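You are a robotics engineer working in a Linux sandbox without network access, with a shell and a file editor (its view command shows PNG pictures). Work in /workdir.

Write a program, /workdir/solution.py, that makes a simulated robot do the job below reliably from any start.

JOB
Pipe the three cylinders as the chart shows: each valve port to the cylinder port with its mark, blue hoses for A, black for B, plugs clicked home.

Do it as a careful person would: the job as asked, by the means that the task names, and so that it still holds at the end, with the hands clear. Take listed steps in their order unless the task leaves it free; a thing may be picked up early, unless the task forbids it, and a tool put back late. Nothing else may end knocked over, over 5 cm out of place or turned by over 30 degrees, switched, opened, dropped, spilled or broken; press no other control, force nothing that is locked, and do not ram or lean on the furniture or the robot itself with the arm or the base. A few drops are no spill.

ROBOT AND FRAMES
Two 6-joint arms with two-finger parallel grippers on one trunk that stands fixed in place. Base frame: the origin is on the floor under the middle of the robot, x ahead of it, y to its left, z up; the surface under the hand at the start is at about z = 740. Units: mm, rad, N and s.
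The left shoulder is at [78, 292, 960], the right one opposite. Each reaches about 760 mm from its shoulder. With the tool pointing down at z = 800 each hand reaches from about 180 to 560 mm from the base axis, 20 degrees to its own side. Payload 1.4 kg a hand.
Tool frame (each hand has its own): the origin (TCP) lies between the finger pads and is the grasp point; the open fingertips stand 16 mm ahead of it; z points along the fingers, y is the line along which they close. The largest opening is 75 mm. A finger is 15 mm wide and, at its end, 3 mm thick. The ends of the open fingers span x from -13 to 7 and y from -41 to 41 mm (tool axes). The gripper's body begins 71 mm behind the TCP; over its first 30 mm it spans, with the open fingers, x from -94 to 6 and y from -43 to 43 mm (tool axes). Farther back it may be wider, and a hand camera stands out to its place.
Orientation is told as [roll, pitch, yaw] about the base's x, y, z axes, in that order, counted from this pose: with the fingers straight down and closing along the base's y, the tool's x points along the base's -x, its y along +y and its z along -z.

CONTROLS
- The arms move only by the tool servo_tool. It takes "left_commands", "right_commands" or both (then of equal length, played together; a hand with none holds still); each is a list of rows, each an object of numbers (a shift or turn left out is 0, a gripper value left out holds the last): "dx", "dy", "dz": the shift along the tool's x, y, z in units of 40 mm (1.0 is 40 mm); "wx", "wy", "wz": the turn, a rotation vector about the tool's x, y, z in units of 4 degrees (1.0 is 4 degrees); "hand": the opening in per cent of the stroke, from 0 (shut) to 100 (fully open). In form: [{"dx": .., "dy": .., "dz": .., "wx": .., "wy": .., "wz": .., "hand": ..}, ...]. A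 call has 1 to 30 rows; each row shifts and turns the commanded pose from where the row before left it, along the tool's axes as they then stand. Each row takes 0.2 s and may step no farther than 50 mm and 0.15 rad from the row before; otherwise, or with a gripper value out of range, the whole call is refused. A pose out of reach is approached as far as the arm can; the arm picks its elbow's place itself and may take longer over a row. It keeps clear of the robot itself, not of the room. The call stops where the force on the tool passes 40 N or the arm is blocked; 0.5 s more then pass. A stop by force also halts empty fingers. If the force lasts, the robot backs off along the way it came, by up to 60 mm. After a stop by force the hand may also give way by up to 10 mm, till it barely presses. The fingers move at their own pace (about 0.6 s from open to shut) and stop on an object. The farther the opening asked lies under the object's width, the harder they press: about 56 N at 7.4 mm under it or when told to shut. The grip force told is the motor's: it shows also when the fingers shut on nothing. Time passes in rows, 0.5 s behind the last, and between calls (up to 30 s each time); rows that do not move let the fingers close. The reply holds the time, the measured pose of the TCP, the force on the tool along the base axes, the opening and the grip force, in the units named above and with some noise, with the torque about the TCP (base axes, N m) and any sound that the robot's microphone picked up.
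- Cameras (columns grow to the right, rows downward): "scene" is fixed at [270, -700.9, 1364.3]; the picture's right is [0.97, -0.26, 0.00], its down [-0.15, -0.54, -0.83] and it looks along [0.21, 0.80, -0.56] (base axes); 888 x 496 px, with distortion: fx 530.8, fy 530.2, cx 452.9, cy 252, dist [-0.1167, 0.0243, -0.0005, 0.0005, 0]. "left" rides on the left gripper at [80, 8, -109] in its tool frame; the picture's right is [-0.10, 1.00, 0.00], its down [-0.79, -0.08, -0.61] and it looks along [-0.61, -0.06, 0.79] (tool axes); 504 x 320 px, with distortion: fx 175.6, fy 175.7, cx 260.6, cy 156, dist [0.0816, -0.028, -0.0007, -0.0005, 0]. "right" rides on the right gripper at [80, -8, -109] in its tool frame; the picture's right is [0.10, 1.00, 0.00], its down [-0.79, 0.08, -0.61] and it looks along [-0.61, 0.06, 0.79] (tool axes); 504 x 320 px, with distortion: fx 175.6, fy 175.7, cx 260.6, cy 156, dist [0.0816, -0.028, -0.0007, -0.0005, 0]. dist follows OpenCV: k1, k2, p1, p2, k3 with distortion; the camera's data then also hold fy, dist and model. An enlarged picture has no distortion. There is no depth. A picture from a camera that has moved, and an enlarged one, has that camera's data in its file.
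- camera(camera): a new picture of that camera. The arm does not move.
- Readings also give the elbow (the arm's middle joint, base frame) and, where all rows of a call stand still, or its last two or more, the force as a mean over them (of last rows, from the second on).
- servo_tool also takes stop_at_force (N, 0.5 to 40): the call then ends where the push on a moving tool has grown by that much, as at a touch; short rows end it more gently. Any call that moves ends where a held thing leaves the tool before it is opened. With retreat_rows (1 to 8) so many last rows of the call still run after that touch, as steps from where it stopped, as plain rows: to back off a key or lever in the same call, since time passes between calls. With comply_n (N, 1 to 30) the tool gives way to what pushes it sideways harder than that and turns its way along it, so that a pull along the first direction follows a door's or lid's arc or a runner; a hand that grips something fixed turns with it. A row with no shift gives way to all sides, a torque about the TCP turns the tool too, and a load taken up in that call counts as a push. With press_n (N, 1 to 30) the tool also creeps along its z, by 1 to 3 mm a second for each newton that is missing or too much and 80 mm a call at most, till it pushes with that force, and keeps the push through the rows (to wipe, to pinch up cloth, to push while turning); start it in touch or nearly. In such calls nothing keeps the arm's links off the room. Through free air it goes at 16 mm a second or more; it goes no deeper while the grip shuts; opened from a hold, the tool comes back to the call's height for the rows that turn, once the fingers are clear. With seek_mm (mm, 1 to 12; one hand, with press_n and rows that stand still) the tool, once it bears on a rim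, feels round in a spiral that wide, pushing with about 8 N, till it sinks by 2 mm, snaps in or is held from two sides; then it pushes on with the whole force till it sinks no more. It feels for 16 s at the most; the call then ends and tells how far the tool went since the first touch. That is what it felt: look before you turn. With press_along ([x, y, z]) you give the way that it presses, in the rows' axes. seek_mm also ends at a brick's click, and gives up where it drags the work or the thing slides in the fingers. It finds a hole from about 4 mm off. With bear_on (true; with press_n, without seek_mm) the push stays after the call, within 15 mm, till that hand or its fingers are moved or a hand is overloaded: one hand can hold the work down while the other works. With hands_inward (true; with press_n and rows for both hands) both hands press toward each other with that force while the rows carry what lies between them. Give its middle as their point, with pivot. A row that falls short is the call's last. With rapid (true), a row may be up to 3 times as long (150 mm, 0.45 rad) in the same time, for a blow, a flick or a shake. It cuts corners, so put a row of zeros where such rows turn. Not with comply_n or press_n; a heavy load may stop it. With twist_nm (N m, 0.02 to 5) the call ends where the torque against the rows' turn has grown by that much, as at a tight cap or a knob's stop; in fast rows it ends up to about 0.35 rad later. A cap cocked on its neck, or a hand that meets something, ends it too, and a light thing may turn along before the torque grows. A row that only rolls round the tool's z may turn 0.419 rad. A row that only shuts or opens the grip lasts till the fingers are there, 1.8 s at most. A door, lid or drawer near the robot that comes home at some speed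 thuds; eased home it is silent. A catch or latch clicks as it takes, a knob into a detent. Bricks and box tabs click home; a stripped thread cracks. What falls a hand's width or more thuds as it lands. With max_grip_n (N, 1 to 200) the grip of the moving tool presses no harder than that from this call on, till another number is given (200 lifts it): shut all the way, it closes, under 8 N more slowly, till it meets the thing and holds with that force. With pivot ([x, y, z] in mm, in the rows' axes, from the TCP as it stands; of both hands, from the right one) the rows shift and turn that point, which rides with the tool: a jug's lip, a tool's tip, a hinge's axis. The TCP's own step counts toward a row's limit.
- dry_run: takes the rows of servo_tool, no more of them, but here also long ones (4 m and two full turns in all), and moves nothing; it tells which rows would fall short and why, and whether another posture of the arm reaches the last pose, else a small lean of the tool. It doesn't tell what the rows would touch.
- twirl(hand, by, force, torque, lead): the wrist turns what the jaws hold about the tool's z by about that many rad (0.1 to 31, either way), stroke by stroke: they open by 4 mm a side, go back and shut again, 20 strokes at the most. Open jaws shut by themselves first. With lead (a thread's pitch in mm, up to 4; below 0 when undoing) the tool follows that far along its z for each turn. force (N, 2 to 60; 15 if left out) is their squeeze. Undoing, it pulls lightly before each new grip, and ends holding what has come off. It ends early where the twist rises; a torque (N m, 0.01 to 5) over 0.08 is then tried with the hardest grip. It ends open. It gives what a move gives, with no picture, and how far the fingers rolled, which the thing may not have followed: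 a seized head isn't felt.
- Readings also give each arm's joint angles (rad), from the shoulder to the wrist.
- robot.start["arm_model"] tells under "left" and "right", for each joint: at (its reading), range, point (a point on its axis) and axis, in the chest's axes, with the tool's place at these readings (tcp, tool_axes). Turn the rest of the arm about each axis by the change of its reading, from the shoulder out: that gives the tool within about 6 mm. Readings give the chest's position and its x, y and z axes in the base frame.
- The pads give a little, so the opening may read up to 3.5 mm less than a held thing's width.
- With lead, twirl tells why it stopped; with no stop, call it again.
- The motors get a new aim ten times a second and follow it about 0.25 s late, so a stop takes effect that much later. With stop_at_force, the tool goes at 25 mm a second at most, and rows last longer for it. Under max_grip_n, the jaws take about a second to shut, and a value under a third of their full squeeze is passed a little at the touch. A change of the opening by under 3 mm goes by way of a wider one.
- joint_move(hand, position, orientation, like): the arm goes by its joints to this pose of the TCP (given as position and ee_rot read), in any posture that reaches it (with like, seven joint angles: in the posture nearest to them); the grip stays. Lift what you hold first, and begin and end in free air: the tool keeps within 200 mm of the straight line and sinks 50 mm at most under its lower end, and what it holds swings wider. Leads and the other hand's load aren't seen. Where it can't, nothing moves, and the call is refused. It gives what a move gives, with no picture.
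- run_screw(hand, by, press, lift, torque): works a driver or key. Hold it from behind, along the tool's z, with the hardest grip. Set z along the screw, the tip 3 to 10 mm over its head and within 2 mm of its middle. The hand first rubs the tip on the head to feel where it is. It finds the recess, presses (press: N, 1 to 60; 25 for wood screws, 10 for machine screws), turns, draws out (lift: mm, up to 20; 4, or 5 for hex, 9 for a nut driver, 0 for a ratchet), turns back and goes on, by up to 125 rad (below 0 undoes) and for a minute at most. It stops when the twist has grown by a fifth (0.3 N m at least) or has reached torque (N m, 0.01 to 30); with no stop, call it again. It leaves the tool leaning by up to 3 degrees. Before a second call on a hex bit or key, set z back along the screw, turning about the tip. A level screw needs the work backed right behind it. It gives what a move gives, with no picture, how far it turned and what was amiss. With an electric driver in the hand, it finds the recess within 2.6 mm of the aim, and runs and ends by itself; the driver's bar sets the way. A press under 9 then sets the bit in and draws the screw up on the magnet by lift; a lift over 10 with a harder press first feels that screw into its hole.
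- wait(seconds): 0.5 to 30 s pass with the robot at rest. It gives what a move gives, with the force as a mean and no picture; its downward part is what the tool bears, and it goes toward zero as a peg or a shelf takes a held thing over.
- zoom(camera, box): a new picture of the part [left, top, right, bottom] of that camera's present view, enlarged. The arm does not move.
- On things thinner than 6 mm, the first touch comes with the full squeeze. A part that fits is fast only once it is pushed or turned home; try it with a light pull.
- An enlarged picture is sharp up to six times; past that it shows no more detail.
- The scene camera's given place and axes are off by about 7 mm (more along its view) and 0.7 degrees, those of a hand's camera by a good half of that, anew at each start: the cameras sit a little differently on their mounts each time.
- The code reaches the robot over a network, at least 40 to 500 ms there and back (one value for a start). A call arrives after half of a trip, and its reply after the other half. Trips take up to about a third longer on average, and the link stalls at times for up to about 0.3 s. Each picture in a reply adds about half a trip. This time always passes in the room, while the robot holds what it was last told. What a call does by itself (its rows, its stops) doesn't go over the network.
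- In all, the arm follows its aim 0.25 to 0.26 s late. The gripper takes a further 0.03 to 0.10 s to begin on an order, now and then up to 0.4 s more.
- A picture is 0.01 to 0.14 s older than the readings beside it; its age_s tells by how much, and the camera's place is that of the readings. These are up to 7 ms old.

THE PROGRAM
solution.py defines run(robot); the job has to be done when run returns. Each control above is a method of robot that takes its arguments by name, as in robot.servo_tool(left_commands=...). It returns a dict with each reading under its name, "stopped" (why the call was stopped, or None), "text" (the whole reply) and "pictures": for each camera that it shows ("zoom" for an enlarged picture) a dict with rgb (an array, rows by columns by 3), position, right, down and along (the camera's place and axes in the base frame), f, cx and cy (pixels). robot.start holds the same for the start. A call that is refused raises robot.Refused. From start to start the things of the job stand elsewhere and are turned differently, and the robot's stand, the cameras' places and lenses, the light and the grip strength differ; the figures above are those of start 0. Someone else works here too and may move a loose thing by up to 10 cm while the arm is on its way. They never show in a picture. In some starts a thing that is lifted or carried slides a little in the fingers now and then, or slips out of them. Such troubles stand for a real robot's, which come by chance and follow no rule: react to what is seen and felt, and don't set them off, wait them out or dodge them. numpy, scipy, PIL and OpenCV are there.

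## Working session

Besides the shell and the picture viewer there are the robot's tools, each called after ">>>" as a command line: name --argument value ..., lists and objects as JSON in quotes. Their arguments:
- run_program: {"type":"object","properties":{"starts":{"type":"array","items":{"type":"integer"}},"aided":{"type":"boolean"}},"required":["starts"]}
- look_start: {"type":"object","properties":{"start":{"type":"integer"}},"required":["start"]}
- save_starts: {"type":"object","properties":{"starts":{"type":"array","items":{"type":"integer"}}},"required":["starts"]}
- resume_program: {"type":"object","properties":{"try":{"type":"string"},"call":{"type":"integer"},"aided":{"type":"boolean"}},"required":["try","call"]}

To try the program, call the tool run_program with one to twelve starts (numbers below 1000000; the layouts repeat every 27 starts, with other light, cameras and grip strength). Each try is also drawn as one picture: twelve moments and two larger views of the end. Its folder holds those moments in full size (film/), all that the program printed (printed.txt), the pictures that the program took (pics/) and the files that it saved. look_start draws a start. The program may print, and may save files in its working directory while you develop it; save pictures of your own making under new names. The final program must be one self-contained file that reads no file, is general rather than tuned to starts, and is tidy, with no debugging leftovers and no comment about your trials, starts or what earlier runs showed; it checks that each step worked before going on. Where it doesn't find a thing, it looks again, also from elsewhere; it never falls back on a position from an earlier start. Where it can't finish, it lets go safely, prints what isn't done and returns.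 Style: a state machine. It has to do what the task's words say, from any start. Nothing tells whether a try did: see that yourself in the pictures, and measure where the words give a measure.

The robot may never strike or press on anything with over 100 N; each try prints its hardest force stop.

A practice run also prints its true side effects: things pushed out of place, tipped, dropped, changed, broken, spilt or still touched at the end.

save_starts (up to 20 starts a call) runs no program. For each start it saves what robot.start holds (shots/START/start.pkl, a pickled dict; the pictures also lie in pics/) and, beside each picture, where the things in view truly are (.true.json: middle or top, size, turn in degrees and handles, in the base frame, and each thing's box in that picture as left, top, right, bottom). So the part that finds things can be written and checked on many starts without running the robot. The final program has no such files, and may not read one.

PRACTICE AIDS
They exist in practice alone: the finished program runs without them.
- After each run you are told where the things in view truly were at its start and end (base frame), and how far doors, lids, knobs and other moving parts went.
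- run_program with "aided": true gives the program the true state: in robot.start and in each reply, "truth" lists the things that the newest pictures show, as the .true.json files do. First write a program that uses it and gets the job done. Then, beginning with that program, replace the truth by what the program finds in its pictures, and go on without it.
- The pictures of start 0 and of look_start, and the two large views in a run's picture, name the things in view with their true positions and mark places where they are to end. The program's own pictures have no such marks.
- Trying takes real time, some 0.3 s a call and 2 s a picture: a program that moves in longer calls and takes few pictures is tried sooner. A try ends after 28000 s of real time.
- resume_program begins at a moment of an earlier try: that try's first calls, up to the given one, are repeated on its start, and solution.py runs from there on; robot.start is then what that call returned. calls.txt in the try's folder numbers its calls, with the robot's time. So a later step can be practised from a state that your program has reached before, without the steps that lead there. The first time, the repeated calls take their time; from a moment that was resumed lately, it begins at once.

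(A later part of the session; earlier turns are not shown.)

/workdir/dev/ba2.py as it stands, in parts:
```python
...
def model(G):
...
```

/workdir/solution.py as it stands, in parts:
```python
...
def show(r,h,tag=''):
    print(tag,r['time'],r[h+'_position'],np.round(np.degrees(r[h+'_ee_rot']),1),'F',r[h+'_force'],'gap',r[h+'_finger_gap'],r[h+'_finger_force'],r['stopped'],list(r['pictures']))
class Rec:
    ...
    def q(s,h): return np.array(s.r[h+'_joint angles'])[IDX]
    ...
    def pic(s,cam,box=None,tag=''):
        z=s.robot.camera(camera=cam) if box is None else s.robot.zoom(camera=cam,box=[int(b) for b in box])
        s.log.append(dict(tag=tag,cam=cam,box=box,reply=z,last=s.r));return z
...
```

View /workdir/v/a.png

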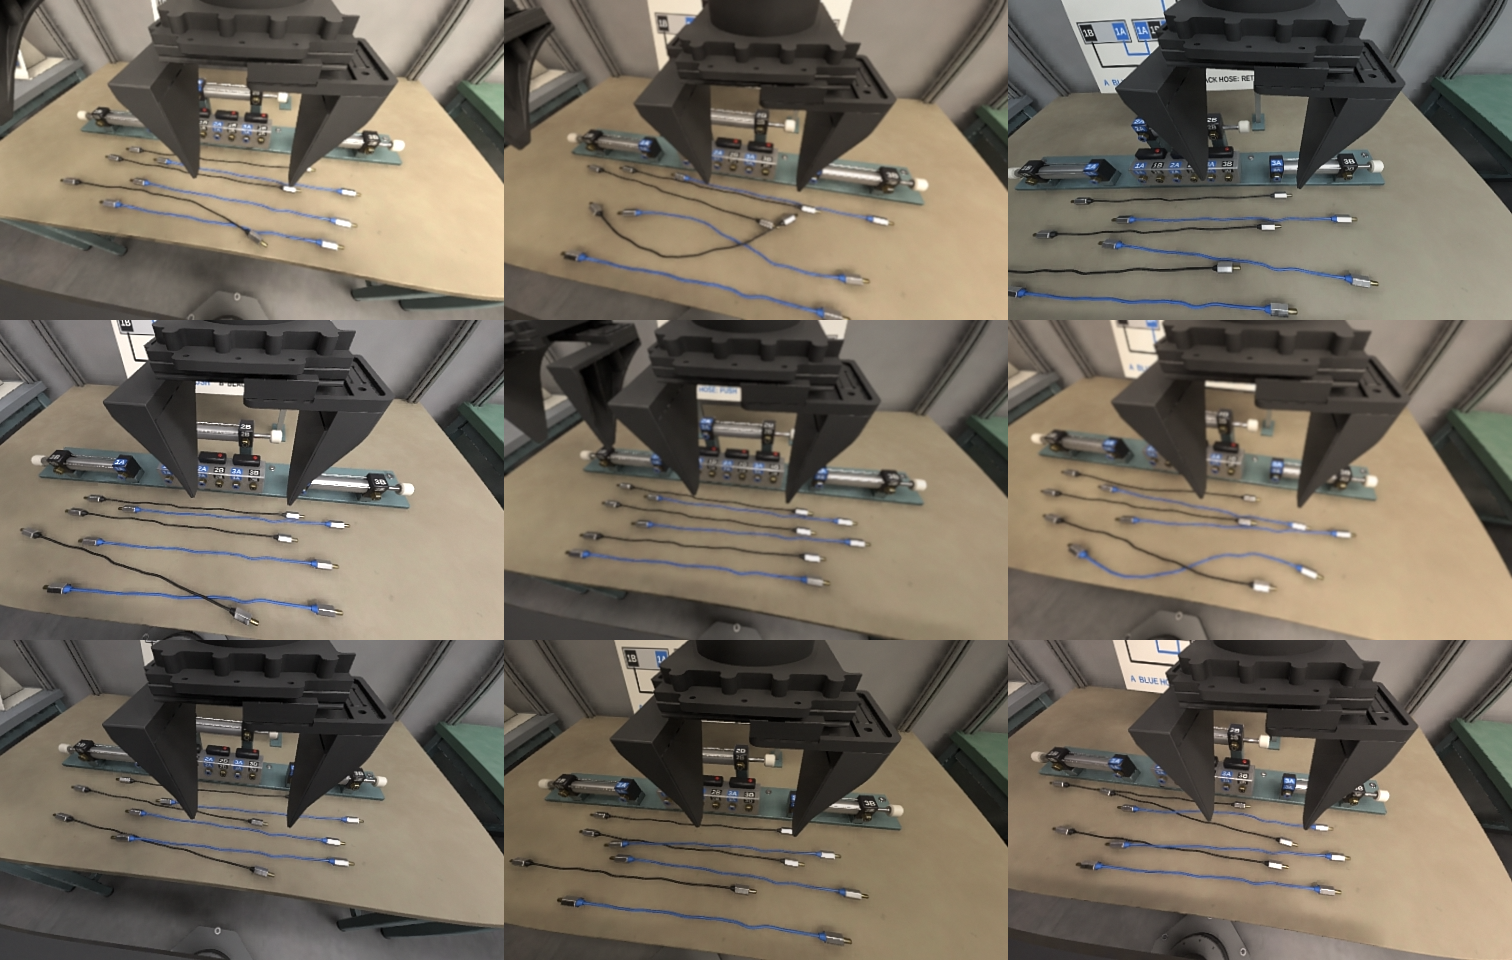

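```bash
cd /workdir; python3 dev/t5.py 2>&1 | sed -n 2,8p; mkdir -p dev/src; cat > dev/src/a_geom.py <<'EOF'
"""Pipes three cylinders to a valve block with six push-in hoses.

Places are given in the rig's frame: its origin lies on the table under the middle of the
valve block's face, x runs into the ports, y to the left and z up. Lengths are in mm.
"""
from dataclasses import dataclass, field

import cv2
import numpy as np
from scipy.ndimage import map_coordinates
from scipy.spatial.transform import Rotation

X, Y, Z = np.eye(3)
TOOL_DOWN = np.diag([-1.0, 1.0, -1.0])


# ---------------------------------------------------------------- geometry

def rotation(vector):
    return cv2.Rodrigues(np.asarray(vector, float))[0]


def rotation_vector(matrix):
    return cv2.Rodrigues(np.ascontiguousarray(matrix))[0].ravel()


def frame(place=(0, 0, 0), axes=np.eye(3)):
    pose = np.eye(4)
    pose[:3, :3], pose[:3, 3] = axes, place
    return pose


def level_frame(place, heading):
    return frame(place, rotation(Z * heading))


def inverse(pose):
    return frame(-pose[:3, 3] @ pose[:3, :3], pose[:3, :3].T)


def carried(pose, points):
    return np.asarray(points, float) @ pose[:3, :3].T + pose[:3, 3]


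def shifted(pose, shift):
    return frame(pose[:3, 3] + shift, pose[:3, :3])


def twist_frame(twist, centre):
    """The motion that turns by twist[3:] about centre and shifts by twist[:3]."""
    turn = rotation(twist[3:])
    return frame(centre - turn @ centre + twist[:3], turn)


def twist_between(start, end):
    return np.r_[end[:3, 3] - start[:3, 3], rotation_vector(end[:3, :3] @ start[:3, :3].T)]


def spread(shift, degrees):
    """The covariance of a twist with these standard deviations."""
    return np.diag(np.r_[np.ones(3) * shift, np.ones(3) * np.radians(degrees)] ** 2)


def unit(vectors):
    return vectors / (np.linalg.norm(vectors, axis=-1, keepdims=True) + 1e-12)


def wrapped(angle):
    return (angle + np.pi) % (2 * np.pi) - np.pi


def tool_axes(heading, tilt):
    """Fingers down, then tilted forward, then turned to the heading."""
    return rotation(Z * heading) @ rotation(-Y * tilt) @ TOOL_DOWN


class Trouble(Exception):
    """A step that cannot be carried out as things stand."""


EOF
cat > dev/src/b_arm.py <<'EOF'
# ---------------------------------------------------------------- arms

JOINTS = [0, 1, 3, 4, 5, 6]
STIFFNESS = np.array([80.0, 80.0, 80.0, 10.0, 10.0, 10.0])
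FRICTION_LAG = np.radians([0.4, 1.1, 1.0, 1.0, 0.6, 0.8])
READY_POSTURE = np.array([0.0, 0.6, 1.6, 0.5, np.pi / 2, 0.0])
JOINT_MARGIN = np.array([0.1, 0.1, 0.25, 0.1, 0.15, 0.07])
STROKE = 75.0


class Chain:
    """An arm's kinematics in the base frame, as its readings tell them."""

    def __init__(self, model, chest):
        self.zero = np.array(model['at'])[JOINTS]
        self.low, self.high = np.array(model['range'])[JOINTS].T
        self.points = np.array(model['point'])[JOINTS] + chest
        self.axes = unit(np.array(model['axis'])[JOINTS])
        axes = Rotation.from_matrix(np.array(model['tool_axes']).T).as_matrix()
        self.tool = frame(np.array(model['tcp']) + chest, axes)
        self.ready = self.forward(READY_POSTURE)

    def forward(self, joints):
        """The tool's pose, with each joint's axis and a point on it."""
        turn, shift, axes, points = np.eye(3), np.zeros(3), [], []
        for axis, point, angle in zip(self.axes, self.points, joints - self.zero):
            axes.append(turn @ axis)
            points.append(turn @ point + shift)
            turn = turn @ rotation(axis * angle)
            shift = points[-1] - turn @ point
        return frame(shift, turn) @ self.tool, np.array(axes), np.array(points)

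    def jacobian(self, joints, point=None):
        pose, axes, points = self.forward(joints)
        point = pose[:3, 3] if point is None else point
        return pose, np.vstack([np.cross(axes, point - points).T, axes.T])

    def weight_torques(self, joints):
        """Roughly the torque (N m) that the arm's weight puts on each joint."""
        pose, axes, points = self.forward(joints)
        centres = np.array([(points[1] + points[2]) / 2, (points[2] + points[3]) / 2,
                            (points[3] + points[4]) / 2, points[4], carried(pose, [-44, 0, -100])])
        borne = np.triu(np.ones((6, 6)))[:, 1:] * [1.2, 1.0, 0.45, 0.4, 0.7]
        levers = borne @ centres - borne.sum(1)[:, None] * points
        return (np.cross(levers, -Z) * axes).sum(1) * 9.81e-3

    def seed(self, goal):
        """Joint angles that face the goal, as a start for the inverse kinematics."""
        pose, axes, points = self.ready
        wrist, ready_wrist = (carried(p, [0, 0, -170]) - points[0] for p in (goal, pose))
        swing = np.arctan2(wrist[1], wrist[0]) - np.arctan2(ready_wrist[1], ready_wrist[0])
        roll = np.arctan2(goal[1, 1], goal[0, 1]) - np.arctan2(pose[1, 1], pose[0, 1]) - swing
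        joints = READY_POSTURE.copy()
        joints[0] += wrapped(swing) * np.sign(axes[0, 2])
        joints[5] += wrapped(roll) * np.sign(axes[5, 2])
        return joints

    def backward(self, goal, joints):
        """The joint angles near the given ones that reach the goal, or None."""
        scale = np.array([1, 1, 1, 200, 200, 200.0])
        for _ in range(30):
            pose, jacobian = self.jacobian(joints)
            error, jacobian = twist_between(pose, goal) * scale, jacobian * scale[:, None]
            if np.linalg.norm(error) < 0.02:
                return joints
            step = np.linalg.solve(jacobian.T @ jacobian + 25 * np.eye(6), jacobian.T @ error)
            joints = joints + step * min(1.0, 0.4 / np.abs(step).max())
        return None

    def allows(self, joints, margin=JOINT_MARGIN):
        return joints is not None and np.all((joints > self.low + margin) & (joints < self.high - margin))


class Arm:
    """One arm: where it truly is, by the calibration, and moves that allow for its soft joints."""

    def __init__(self, robot, side, calibration):
        self.robot, self.side, self.calibration = robot, side, calibration
        self.sign = 1 if side == 'left' else -1
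        self.chain = Chain(robot.start['arm_model'][side], np.array(robot.start['chest position']))
        self.read(robot.start)
        self.aim, self.aim_known = self.reading, False
        self.lag, self.droop = FRICTION_LAG.copy(), np.zeros(6)
        self.mount = inverse(self.reading) @ camera_pose(robot.start['pictures'][side])

    def read(self, reply):
        axes = Rotation.from_euler('xyz', reply[self.side + '_ee_rot']).as_matrix() @ TOOL_DOWN
        self.reading = frame(reply[self.side + '_position'], axes)
        self.angles = reply[self.side + '_joint angles']
        self.joints = self.joints_at(self.reading)
        self.opening = reply[self.side + '_finger_gap']

    def joints_at(self, reading):
        told = np.array(self.angles)[JOINTS]
        joints = self.chain.backward(reading, told)
        return told if joints is None else joints

    def true_joints(self, joints):
        offsets, sag, _ = self.calibration.of(self)
        return joints + offsets + sag * self.chain.weight_torques(joints)

    def pose(self, joints=None):
        """The tool's true pose in the rig's frame."""
        joints = self.joints if joints is None else joints
        return inverse(self.calibration.rig()) @ self.chain.forward(self.true_joints(joints))[0]

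    def true_mount(self):
        twist = self.calibration.of(self)[2]
        return twist_frame(twist, self.mount[:3, 3]) @ self.mount

    def solve(self, pose, near=None, margin=JOINT_MARGIN):
        """The joint readings at which the tool truly has this pose, or None if out of reach."""
        goal = self.calibration.rig() @ pose
        true = self.chain.backward(goal, self.chain.seed(goal) if near is None else near)
        if true is None:
            return None
        joints = 2 * true - self.true_joints(true)
        joints = joints + true - self.true_joints(joints)
        return joints if self.chain.allows(joints, margin) else None

    def play(self, aims, opening=None):
        """Sends the motors through these joint angles. False if the robot stopped on the way."""
        rows = []
        for joints in aims:
            pose = self.chain.forward(np.clip(joints, self.chain.low + 0.01, self.chain.high - 0.01))[0]
            shift = pose[:3, 3] - self.aim[:3, 3]
            turn = rotation_vector(self.aim[:3, :3].T @ pose[:3, :3])
            count = int(max(np.linalg.norm(shift) / 48, np.linalg.norm(turn) / 0.145)) + 1
            for k in range(count):
                axes = self.aim[:3, :3] @ rotation(turn * k / count)
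                values = np.r_[shift @ axes / 40, np.degrees(turn) / 4] / count
                rows.append(dict(zip(('dx', 'dy', 'dz', 'wx', 'wy', 'wz'), values.tolist())))
            self.aim = pose
        if opening is not None:
            rows[0]['hand'] = 100 * opening / STROKE
        for first in range(0, len(rows), 30):
            reply = self.robot.servo_tool(**{self.side + '_commands': rows[first:first + 30]})
            self.read(reply)
            if reply['stopped'] or 'out of reach' in reply['text']:
                self.aim, self.aim_known = self.reading, False
                return False
        return True

    def take_up_aim(self):
        """In free air: makes the commanded pose a known one again, as after a stop."""
        if not self.aim_known:
            aim = self.reading
            turn = Rotation.from_matrix(aim[:3, :3] @ TOOL_DOWN).as_euler('xyz')
            self.read(self.robot.joint_move(hand=self.side, position=aim[:3, 3].tolist(),
                                            orientation=turn.tolist(), like=list(self.angles)))
            self.aim, self.aim_known = aim, True

    def path(self, poses, step):
        """Joint angles along straight legs through the poses, slowing down at the end."""
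        path = [self.joints]
        for goal in poses:
            first, last = path[-1], self.solve(goal, margin=0.03)
            if last is None:
                raise Trouble(f'a place is out of the {self.side} arm\'s reach')
            start = self.pose(first)
            twist = twist_between(start, goal)
            count = int(max(np.linalg.norm(twist[:3]) / step, np.linalg.norm(twist[3:]) / 0.12,
                            np.abs(last - first).max() / 0.14)) + 1
            shares = np.arange(1, count + 1) / count
            if goal is poses[-1] and np.linalg.norm(twist[:3]) / count > 10:
                shares = np.r_[shares[:-1], 1 - 0.45 / count, 1 - 0.15 / count, 1]
            leg = [first]
            for share in shares[:-1]:
                between = twist_frame(twist * share, start[:3, 3]) @ start
                leg.append(self.solve(between, leg[-1], margin=0.03))
                if leg[-1] is None:
                    break
            if leg[-1] is None or np.abs(leg[-1] - last).max() > 0.4:
                leg = [first] + [first + (last - first) * share for share in shares[:-1]]
            path += leg[1:] + [last]
        return np.array(path)

    def move(self, *poses, step=35.0, opening=None, learn=True):
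        """Goes through the poses, each joint led by as much as friction holds it back."""
        path = self.path(poses, step)
        earlier = path[np.maximum(np.arange(1, len(path)) - 2, 0)]
        steps = np.diff(path, axis=0)
        ways = np.clip((steps + 0.3 * (path[1:] - earlier)) / np.radians(0.1), -1, 1)
        aims = path[1:] + self.droop + self.lag * ways
        start = path[0] + self.droop + 0.8 * self.lag * ways[0]
        if not self.play([start, *aims, aims[-1]], opening):
            return False
        if learn and self.aim_known:
            way = ways[-1] * (np.abs(ways[-1]) == 1)
            miss = np.clip(path[-1] - self.joints, -0.01, 0.01) * np.abs(way)
            self.droop = np.clip(self.droop + 0.35 * miss, -FRICTION_LAG, FRICTION_LAG)
            self.lag = np.clip(self.lag + 0.35 * miss * way, 0.4 * FRICTION_LAG, 1.6 * FRICTION_LAG)
        return True

    def push(self, pose, direction, forces):
        """Holds the pose while it pushes along the direction with each of the forces (N) in turn."""
        joints = self.solve(pose, self.joints, margin=0.0)
        if joints is None:
            raise Trouble(f'the {self.side} arm is at a joint limit')
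        jacobian = self.chain.jacobian(joints)[1]
        torques = jacobian[:3].T @ (self.calibration.rig()[:3, :3] @ direction) / 1000
        ways = np.clip(np.linalg.solve(jacobian, np.r_[direction, 0, 0, 0]) / 5e-4, -1, 1)
        return self.play([joints + self.droop + self.lag * ways * np.sign(force) + torques * force / STIFFNESS
                          for force in forces])

    def grip(self, opening):
        """Eases the joints where they are and sets the fingers."""
        rest = self.joints + self.droop
        self.play([rest])
        self.play([rest] * 3, opening)


EOF
cat > dev/src/c_see.py <<'EOF'
# ---------------------------------------------------------------- pictures and edge models

NOT_BLUE, LIGHT, NOT_RED = range(3)


def camera_pose(picture):
    axes = np.array([picture['right'], picture['down'], picture['along']]).T
    return frame(picture['position'], Rotation.from_matrix(axes).as_matrix())


class Picture:
    """A picture from a hand's camera, whole or an enlarged part of it."""

    def __init__(self, arm, box=None):
        if box is None:
            data = arm.robot.camera(camera=arm.side)['pictures'][arm.side]
        else:
            data = arm.robot.zoom(camera=arm.side, box=[int(v) for v in box])['pictures']['zoom']
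        self.rgb = np.asarray(data['rgb'], np.float32)
        self.focal = np.array([data['f'], data.get('fy', data['f'])])
        self.middle = np.array([data['cx'], data['cy']]) - 0.5
        self.dist = data.get('dist', np.zeros(5))
        self.joints = arm.joints_at(camera_pose(data) @ inverse(arm.mount))
        red, green, blue = cv2.split(cv2.GaussianBlur(self.rgb, (0, 0), 0.6))
        self.channels = np.dstack([250 * (red - blue) / (red + blue + 80), 0.7 * red + 0.3 * green, green - red])
        self.hidden = np.zeros(self.rgb.shape[:2], np.uint8)
        for part in gripper_outline(arm.opening):
            self.hide(carried(inverse(arm.true_mount()), part))

    def pixels(self, points):
        """Where points, given in the camera's frame, show."""
        depth = np.maximum(points[..., 2], 1.0)
        x, y = points[..., 0] / depth, points[..., 1] / depth
        k1, k2, p1, p2 = self.dist[:4]
        square = np.minimum(x * x + y * y, 3.2)
        gain = 1 + k1 * square + k2 * square * square
        bent = [x * gain + 2 * p1 * x * y + p2 * (square + 2 * x * x),
                y * gain + 2 * p2 * x * y + p1 * (square + 2 * y * y)]
        return np.stack(bent, -1) * self.focal + self.middle

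    def hide(self, corners):
        outline = np.clip(self.pixels(corners), -5000, 5000).astype(np.int32)
        cv2.fillConvexPoly(self.hidden, cv2.convexHull(outline), 1)

    def shows(self, pixels, border=3):
        height, width = self.hidden.shape
        inside = np.all((pixels >= border) & (pixels <= [width - 1 - border, height - 1 - border]), -1)
        column, row = np.moveaxis(np.clip(pixels, 0, [width - 1, height - 1]).astype(int), -1, 0)
        return inside & (self.hidden[row, column] == 0)


def gripper_outline(opening):
    """Convex parts, in the tool's frame, that cover what the camera sees of the gripper."""
    finger = np.array([(9, -1, 19), (9, 5, 19), (-4, -1, 19), (-20, -1, -3), (9, -1, -60), (9, 32, -60),
                       (9, 32, -71), (-60, -1, -36), (-60, 20, -50)], float) + Y * opening / 2
    body = [(x, y, z) for x in (9, -94) for y in (-50, 50) for z in (-52, -110)]
    return finger, finger * [1, -1, 1], np.array(body, float)


class Edges:
    """Points on a thing's edges. Each has a tangent, a normal that points to the side where its
    channel is higher, the way its face looks, a weight and how far (mm) it may be searched for."""

    def __init__(self):
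        self.rows = np.zeros((0, 15))

    def add(self, point, tangent, normal, facing, channel, weight, reach):
        self.rows = np.vstack([self.rows, np.r_[point, unit(tangent), unit(normal), facing, channel, weight, reach]])

    def line(self, start, end, normal, facing, channel, count, weight=1.0, reach=9.0):
        for share in (np.arange(count) + 0.5) / count:
            self.add(start + (end - start) * share, end - start, normal, facing, channel, weight, reach)

    def rectangle(self, centre, across, up, facing, channel):
        for out, along, count in ((across, up, 3), (-across, up, 3), (up, across, 4), (-up, across, 4)):
            self.line(centre + out - 0.85 * along, centre + out + 0.85 * along, out, facing, channel, count)

    def circle(self, centre, across, up, radius, channel, count, sense=1, weight=1.0, reach=9.0):
        for angle in np.arange(count) * 2 * np.pi / count:
            out = across * np.cos(angle) + up * np.sin(angle)
            facing = np.cross(across, up)
            self.add(centre + radius * out, np.cross(facing, out), sense * out, facing, channel, weight, reach)

    def in_view(self, picture, seen):
        """The rows that show if the thing has the pose `seen` in the camera's frame, with their
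        pixels, their normals in the picture and the pixels that a millimetre spans there."""
        points, tangents, normals, facings = np.split(self.rows[:, :12], 4, axis=1)
        local = carried(seen, points)
        pixels = picture.pixels(local)
        along = picture.pixels(carried(seen, points + 0.1 * tangents)) - pixels
        across = unit(along[:, ::-1] * [1, -1])
        width = 10 * ((picture.pixels(carried(seen, points + 0.1 * normals)) - pixels) * across).sum(1)
        scale = picture.focal[0] / np.linalg.norm(local, axis=1)
        good = picture.shows(pixels) & (((facings @ seen[:3, :3].T) * local).sum(1) <= 0)
        good &= (np.abs(width) > 0.2 * scale) & (np.abs(width) * self.rows[:, 14] > 3) & (local[:, 2] > 20)
        return self.rows[good], pixels[good], (across * np.sign(width)[:, None])[good], scale[good]

    def match(self, picture, seen, radius):
        """Searches across each edge for it: the rows in view, their normals, the pixels found,
        whether one was found, and the pixels that a millimetre spans."""
        rows, pixels, normals, scale = self.in_view(picture, seen)
        shares = np.linspace(-1, 1, 25)
        span = np.maximum(np.minimum(radius, rows[:, 14]) * scale, 2.0)
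        probes = pixels[:, None] + normals[:, None] * (shares * span[:, None])[..., None]
        half = (normals * np.clip(0.22 * scale, 0.7, 1.6)[:, None])[:, None]
        channel = np.broadcast_to(rows[:, 12:13], probes.shape[:2])
        outer, inner = (map_coordinates(picture.channels, [p[..., 1], p[..., 0], channel], order=1, mode='nearest')
                        for p in (probes + half, probes - half))
        rise = outer - inner
        best = (rise * (1 - 0.4 * shares ** 2)).argmax(1)
        peak = rise[np.arange(len(best)), best]
        near = np.abs(shares - shares[best][:, None]) * span[:, None] < np.maximum(2.5, 0.6 * scale)[:, None]
        mass = np.maximum(rise - 0.6 * peak[:, None], 0) * near
        offset = (mass * shares).sum(1) / (mass.sum(1) + 1e-9) * span
        return rows, normals, pixels + normals * offset[:, None], (best > 0) & (best < 24) & (peak > 5), scale

    def fit(self, pictures, seen, centre, covariance, radii):
        """Pulls the pose onto the pictures' edges, held back by its covariance (of a twist about
        centre, in the thing's frame). Returns the pose, the information that the edges gave,
        the number of edge points in view and the share of them that agree."""
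        total, firmness = np.zeros(6), np.linalg.inv(covariance)
        for radius in radii:
            matches = [(picture, *self.match(picture, seen, radius)) for picture in pictures]
            for _ in range(3):
                information, pull, agreeing = np.zeros((6, 6)), np.zeros(6), 0
                for picture, rows, normals, found, good, scale in matches:
                    points, noise = rows[:, :3], np.hypot(0.6, 0.3 * scale)
                    across = [(picture.pixels(carried(seen, points + 0.1 * d)) * normals).sum(1)
                              for d in (np.zeros(3), X, Y, Z)]
                    miss = (found * normals).sum(1) - across[0]
                    slope = 10 * (np.array(across[1:]) - across[0]).T
                    slope = np.c_[slope, np.cross(points - centre, slope)]
                    lenience = np.maximum(noise, radius * scale / 3)
                    weight = good * (rows[:, 13] / noise) ** 2 / (1 + (miss / lenience) ** 2)
                    information += slope.T @ (slope * weight[:, None])
                    pull += slope.T @ (weight * miss)
                    agreeing += (good & (np.abs(miss) < 1.3 * noise)).sum()
                step = np.linalg.solve(information + firmness, pull - firmness @ total)
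                seen, total = seen @ twist_frame(step, centre), total + step
        count = sum(len(match[1]) for match in matches)
        return seen, information, count, agreeing / max(count, 1)

    def scores(self, picture, seen, centre, twists, blur):
        """How well the blurred picture agrees with the edges, for each twist of the pose."""
        rows, _, normals, scale = self.in_view(picture, seen)
        wide = rows[:, 14] >= min(blur, 9)
        rows, normals, scale = rows[wide], normals[wide], scale[wide]
        if not len(rows):
            return np.zeros(len(twists))
        channels = cv2.GaussianBlur(picture.channels, (0, 0), 0.6 * blur * np.median(scale))
        turns = Rotation.from_rotvec(twists[:, 3:]).as_matrix()
        points = (rows[:, :3] - centre) @ turns.transpose(0, 2, 1) + centre + twists[:, None, :3]
        pixels = picture.pixels(carried(seen, points))
        half = normals * np.maximum(blur * scale, 1.2)[:, None]
        limit = np.array(picture.hidden.shape[::-1]) - 1
        outer, inner = (np.clip(pixels + s * half + 0.5, 0, limit).astype(int) for s in (1, -1))
        channel = rows[:, 12].astype(int)
        rise = channels[outer[..., 1], outer[..., 0], channel] - channels[inner[..., 1], inner[..., 0], channel]
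        return (np.clip(rise, -10, 25) * picture.shows(pixels, 0)) @ rows[:, 13]

    def search(self, picture, seen, centre, covariance, blurs, random):
        """Closes in on the best pose by drawing ever narrower samples of twists."""
        mean = np.zeros(6)
        for blur in blurs:
            twists = random.multivariate_normal(np.zeros(6), covariance, 300)
            scores = self.scores(picture, seen @ twist_frame(mean, centre), centre, twists, blur)
            best = twists[np.argsort(-scores)[:24]]
            mean, covariance = mean + best[:8].mean(0), 1.5 * np.cov(best.T)
        return seen @ twist_frame(mean, centre)


EOF
cat > dev/src/d_rig.py <<'EOF'
# ---------------------------------------------------------------- the rig and the calibration

DIMS = dict(ring_x=-12.0, bore=3.7, white=5.0, ring=8.0, label_z=17.1, label_w=24.2, label_h=13.6, top_z=25.0,
            top_x=13.6, top_w=25.0, top_h=19.0, pitch=38.0, cyl_a=200.0, cyl_b=344.0, cyl_x=0.0, up_x=50.0,
            up_y=72.0, up_z=78.0, cap_w=14.0, cap_d=34.4, plate_x=0.0, plate_back=102.0, plate_y=438.0,
            plate_z=11.4, plate_low=2.0, button_x=38.3, button_y=-18.2, button_z=94.0, button_r=4.5)


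def port_faces(d):
    faces = {('valve', mark): np.array([0, (2.5 - k) * d['pitch'], 50.0])
             for k, mark in enumerate(('1A', '1B', '2A', '2B', '3A', '3B'))}
    for mark, place in (('1A', (d['cyl_x'], d['cyl_a'], 50)), ('1B', (d['cyl_x'], d['cyl_b'], 50)),
                        ('2A', (d['up_x'], d['up_y'], 50 + d['up_z'])), ('2B', (d['up_x'], -d['up_y'], 50 + d['up_z'])),
                        ('3A', (d['cyl_x'], -d['cyl_a'], 50)), ('3B', (d['cyl_x'], -d['cyl_b'], 50))):
        faces['cylinder', mark] = np.array(place, float)
    return faces


PORTS = {port: face + X * DIMS['ring_x'] for port, face in port_faces(DIMS).items()}


def rig_edges(plugged=(), d=DIMS):
    edges = Edges()
    for port, face in port_faces(d).items():
        blue, valve = port[1].endswith('A'), port[0] == 'valve'
        if blue or valve:
            channel = NOT_BLUE if blue else LIGHT
            edges.rectangle(face + Z * d['label_z'], Y * d['label_w'] / 2, Z * d['label_h'] / 2, -X, channel)
            edges.rectangle(face + Z * d['top_z'] + X * d['top_x'], Y * d['top_w'] / 2, X * d['top_h'] / 2, Z, channel)
        if port not in plugged:
            mouth = face + X * d['ring_x']
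            edges.circle(mouth, Z, Y, d['bore'], LIGHT, 12, reach=2.0)
            edges.circle(mouth, Z, Y, d['white'], LIGHT, 12, sense=-1, reach=2.0)
            if blue:
                edges.circle(mouth, Z, Y, d['ring'], NOT_BLUE, 12)
        if not valve:
            top = face + Z * d['top_z']
            for side in (Y, -Y):
                corner = top + side * d['cap_w'] - 3 * Z
                edges.line(corner, corner - 32 * Z, side, -side, LIGHT, 5, 0.5)
                edges.line(corner + X * d['cap_d'], corner + X * d['cap_d'] - 32 * Z, side, side, LIGHT, 5, 0.3)
            edges.line(top + X * d['cap_d'] - 10 * Y, top + X * d['cap_d'] + 10 * Y, X, Z, LIGHT, 4, 0.5)
    front, back = np.array([d['plate_x'], 0, d['plate_low']]), np.array([d['plate_back'], 0, d['plate_z']])
    edges.line(front - Y * (d['plate_y'] - 5), front + Y * (d['plate_y'] - 5), -Z, -X, NOT_BLUE, 70, 0.6)
    for side in (Y, -Y):
        end = back + side * d['plate_y']
        edges.line(back + 125 * side, end - 5 * side, X, Z, NOT_BLUE, 20, 0.5)
        edges.line(end - 4 * X, end - X * (d['plate_back'] - 4), side, Z, NOT_BLUE, 8, 0.7)
    for k in (-2, 0, 2):
        edges.circle(np.array([d['button_x'], d['button_y'] + k * d['pitch'], d['button_z']]), X, Y, d['button_r'], NOT_RED, 8)
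    return edges


class Calibration:
    """The rig's place, and each arm's joint offsets, sag and camera mount, from views of the rig."""

    VIEW_NOISE = spread(0.7, 0.2)

    def __init__(self):
        arm = np.r_[[0.03] * 6, [0.003] * 3, [0.012] * 3, [2.5] * 3, [0.006] * 3]
        self.deviation = np.r_[40, 90, 3, 0.08, arm, arm]
        self.expected = np.r_[510, 0, 740, np.zeros(37)]
        self.values, self.covariance = self.expected.copy(), np.diag(self.deviation ** 2)
        self.views = []

    def rig(self):
        return level_frame(self.values[:3], self.values[3])

    @staticmethod
    def part(arm):
        return slice(4, 22) if arm.side == 'left' else slice(22, 40)

    def of(self, arm):
        return self.values[self.part(arm)].reshape(3, 6)

    def predict(self, arm, joints):
        """The camera's pose in the rig's frame, and its twist for each of the values."""
        tool, to_rig = arm.pose(joints), self.rig()[:3, :3].T
        camera = tool @ arm.true_mount()
        by_joint = np.kron(np.eye(2), to_rig) @ arm.chain.jacobian(
            arm.true_joints(joints), carried(self.rig(), camera[:3, 3]))[1]
        slope = np.zeros((6, 40))
        slope[:3, :3], slope[:, 3] = -to_rig, -np.r_[np.cross(Z, camera[:3, 3]), Z]
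        slope[:, self.part(arm)] = np.c_[by_joint, by_joint * arm.chain.weight_torques(joints),
                                         np.kron(np.eye(2), tool[:3, :3])]
        return camera, slope

    def doubt(self, slope):
        return slope @ self.covariance @ slope.T + self.VIEW_NOISE

    def add(self, arm, joints, camera, information):
        information = np.linalg.solve(np.eye(6) + information @ self.VIEW_NOISE, information)
        self.views.append((arm, joints, camera, information))
        for _ in range(3 if len(self.views) < 12 else 1):
            normal = np.diag(self.deviation ** -2.0)
            pull = normal @ (self.expected - self.values)
            for arm, joints, camera, information in self.views:
                predicted, slope = self.predict(arm, joints)
                miss = twist_between(predicted, camera)
                weight = information / max(1.0, miss @ information @ miss / 20)
                normal, pull = normal + slope.T @ weight @ slope, pull + slope.T @ weight @ miss
            self.covariance = np.linalg.inv(normal)
            self.values = self.values + self.covariance @ pull


def locate(arm, pictures, edges, random):
    """The camera's pose in the rig's frame, from the rig's edges in pictures taken at one pose.
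    A good view goes into the calibration; if the rig is not made out, the result is None."""
    calibration, first = arm.calibration, pictures[0]
    camera, slope = calibration.predict(arm, first.joints)
    doubt, centre, seen = calibration.doubt(slope), camera[:3, 3], inverse(camera)
    blur = np.sqrt(np.trace(doubt[:3, :3]) + np.trace(doubt[3:, 3:]) * np.linalg.norm(centre[::2]) ** 2)
    starts, radii = [seen], (5, 3, 2, 1.2)
    if blur > 12:
        twists = random.multivariate_normal(np.zeros(6), 1.5 * doubt, 6000)
        scores = np.concatenate([edges.scores(first, seen, centre, part, 10) for part in np.split(twists, 6)])
        starts = [edges.search(first, seen @ twist_frame(twist, centre), centre, spread(6, 1.3),
                               (9, 7, 6, 5, 4, 3, 2.5, 2), random) for twist in twists[np.argsort(-scores)[:8]]]
    elif blur > 4:
        starts.append(edges.search(first, seen, centre, 2 * doubt, (6, 5, 4, 3, 2.5, 2), random))
    fits = [edges.fit(pictures, start, inverse(start)[:3, 3], 2 * doubt, radii) for start in starts]
    seen, information, count, share = max(fits, key=lambda fit: fit[2] * fit[3])
    if count < 60 or share < 0.45:
        return None
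    calibration.add(arm, first.joints, inverse(seen), information)
    return inverse(seen)


EOF
cat > dev/build.py <<'EOF'
import sys,glob
src=''.join(open(f).read() for f in sorted(glob.glob('/workdir/dev/src/*.py')))
open('/workdir/dev/lib.py','w').write(src)
if len(sys.argv)>1:
    extra=''.join(open('/workdir/dev/'+f+'.py').read() for f in sys.argv[1:] if f!='final')
    open('/workdir/solution.py','w').write(src+extra)
EOF
python3 dev/build.py; cat > dev/fake.py <<'EOF'
import sys,pickle;sys.path.insert(0,'/workdir/dev')
from lib import *
np.set_printoptions(precision=2,suppress=True,linewidth=170)
class Fake:
    class Refused(Exception): pass
    def __init__(s,start): s.start=start;s.next=None
    def camera(s,camera): return s.next or s.start
    def zoom(s,camera,box): return s.next
def start(n): return pickle.load(open(f'/workdir/shots/{n}/start.pkl','rb'))
def draw(pic,edges,seen,s=2,flip=True):
    im=cv2.resize(pic.rgb[:,:,::-1].astype(np.uint8),None,fx=s,fy=s,interpolation=cv2.INTER_CUBIC)
    rows,px,n,sc=edges.in_view(pic,seen)
    for (a,b),k in zip(px,rows[:,12]): cv2.circle(im,(int((a+.5)*s),int((b+.5)*s)),1,[(0,0,255),(0,255,0),(255,255,0),(255,0,255)][int(k)],-1)
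    return cv2.rotate(im,cv2.ROTATE_180) if flip else im
EOF
cat > dev/t7.py <<'EOF'
from fake import *
import time,lib
E=rig_edges();print(len(E.rows))
of=Edges.fit
def fit(s,*a):
    r=of(s,*a);Q.append((r[2],round(r[3],2)));return r
Edges.fit=fit
for n in range(27):
    rb=Fake(start(n));C=Calibration();A=[Arm(rb,s,C) for s in('right','left')];t=time.time();o=[]
    for a in A:
        Q=[];r=locate(a,[Picture(a)],E,np.random.default_rng(0));o.append((r is not None,sorted(Q,key=lambda q:-q[0]*q[1])[0]))
    print(n,[(a,b[0],float(b[1])) for a,b in o],C.values[:3],'%.1f'%np.degrees(C.values[3]),'%.1fs'%(time.time()-t))
EOF
cd dev; python3 t7.py
```

```text
rig [511.24  60.15 752.88] 1.2355957389648573 scale 0.9563 rms [0.42 0.45 0.36 0.56 0.35 0.27]
[-1.63  0.1   0.81  2.02 -0.22  0.71] [ 0.19 -0.05 -0.13] [ 2.74  4.88 -4.3 ] [ 0.  0.  0. -0. -0. -0.]
[ 1.06  0.64  1.08 -1.77 -0.98 -2.6 ] [ 0.25 -0.27 -0.04] [-3.65 -1.68 -4.43] [0. 0. 0. 0. 0. 0.]
rig [510.82  59.96 750.39] 1.210355972313676 scale 0.9554 rms [0.33 0.35 0.37 0.47 0.34 0.26]
[-1.62 -0.16 -0.42  1.73 -0.2   0.71] [ 0.2  -0.08 -0.12] [ 3.67  4.54 -1.88] [-0.    0.03  0.25  0.33  0.44 -0.  ]
[ 1.11 -0.64  0.67 -1.82 -0.81 -2.54] [ 0.15 -0.11 -0.04] [-1.74 -1.37  1.12] [-0.    0.07  0.1   0.55 -0.05 -0.  ]
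[[ 0.2 -0.4 -0.1 -0.4  0.3 -0.2]
906
0 [(True, 77, 0.88), (True, 70, 0.91)] [515.78  37.72 740.16] -1.6 2.3s
1 [(False, 118, 0.36), (True, 87, 0.52)] [481.77  11.6  738.66] 0.2 2.7s
2 [(False, 120, 0.35), (True, 76, 0.7)] [479.75 -84.69 740.95] 0.4 1.9s
3 [(True, 122, 0.84), (True, 122, 0.76)] [476.73 -62.4  739.85] -3.4 2.8s
4 [(False, 83, 0.35), (False, 139, 0.31)] [510.   0. 740.] 0.0 2.5s
5 [(True, 71, 0.94), (False, 56, 0.95)] [518.9    6.75 740.01] 1.3 1.9s
6 [(True, 205, 0.86), (False, 56, 0.86)] [462.55 -86.24 740.33] 3.4 2.6s
7 [(True, 120, 0.73), (True, 94, 0.82)] [472.14 -35.3  739.49] 3.6 2.2s
8 [(True, 78, 0.85), (True, 70, 0.97)] [514.47 -51.06 739.52] -1.2 2.0s
9 [(False, 81, 0.33), (False, 117, 0.39)] [510.   0. 740.] 0.0 2.2s
10 [(True, 136, 0.85), (True, 87, 0.87)] [466.48 -45.82 740.54] 0.4 2.4s
11 [(True, 80, 0.81), (True, 76, 0.87)] [522.12  14.44 739.94] 1.7 1.9s
12 [(True, 97, 0.86), (True, 188, 0.77)] [463.66   0.87 738.66] -0.5 2.7s
13 [(False, 204, 0.22), (True, 80, 0.54)] [546.91   7.8  739.16] -7.6 1.7s
14 [(True, 93, 0.88), (True, 93, 0.8)] [475.27   8.48 740.  ] 3.0 1.8s
15 [(False, 162, 0.24), (True, 79, 0.47)] [535.06  -9.47 739.84] -4.8 2.0s
16 [(True, 120, 0.52), (True, 80, 0.8)] [513.59 -33.67 739.43] -6.4 1.9s
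17 [(True, 139, 0.75), (True, 160, 0.72)] [460.27   1.58 737.17] -0.7 2.4s
18 [(True, 66, 0.97), (True, 69, 0.8)] [517.44   9.5  739.63] 1.4 1.8s
19 [(True, 93, 0.96), (False, 49, 0.92)] [ 511.76 -103.    739.82] 0.1 2.1s
20 [(False, 153, 0.23), (True, 117, 0.78)] [473.51  62.42 739.9 ] 3.6 2.1s
21 [(False, 140, 0.26), (True, 71, 0.52)] [ 471.21 -292.05  740.27] 1.4 1.6s
22 [(False, 229, 0.3), (False, 90, 0.41)] [510.   0. 740.] 0.0 2.0s
23 [(True, 99, 0.89), (True, 115, 0.7)] [469.38   3.27 738.6 ] 2.1 2.0s
24 [(True, 110, 0.8), (True, 97, 0.75)] [460.6  -55.77 739.09] -0.5 2.0s
25 [(True, 84, 0.9), (True, 76, 0.75)] [523.41  -4.75 740.24] -0.8 1.6s
26 [(False, 191, 0.28), (True, 67, 0.46)] [544.1  -50.55 739.92] -5.3 1.7s
```

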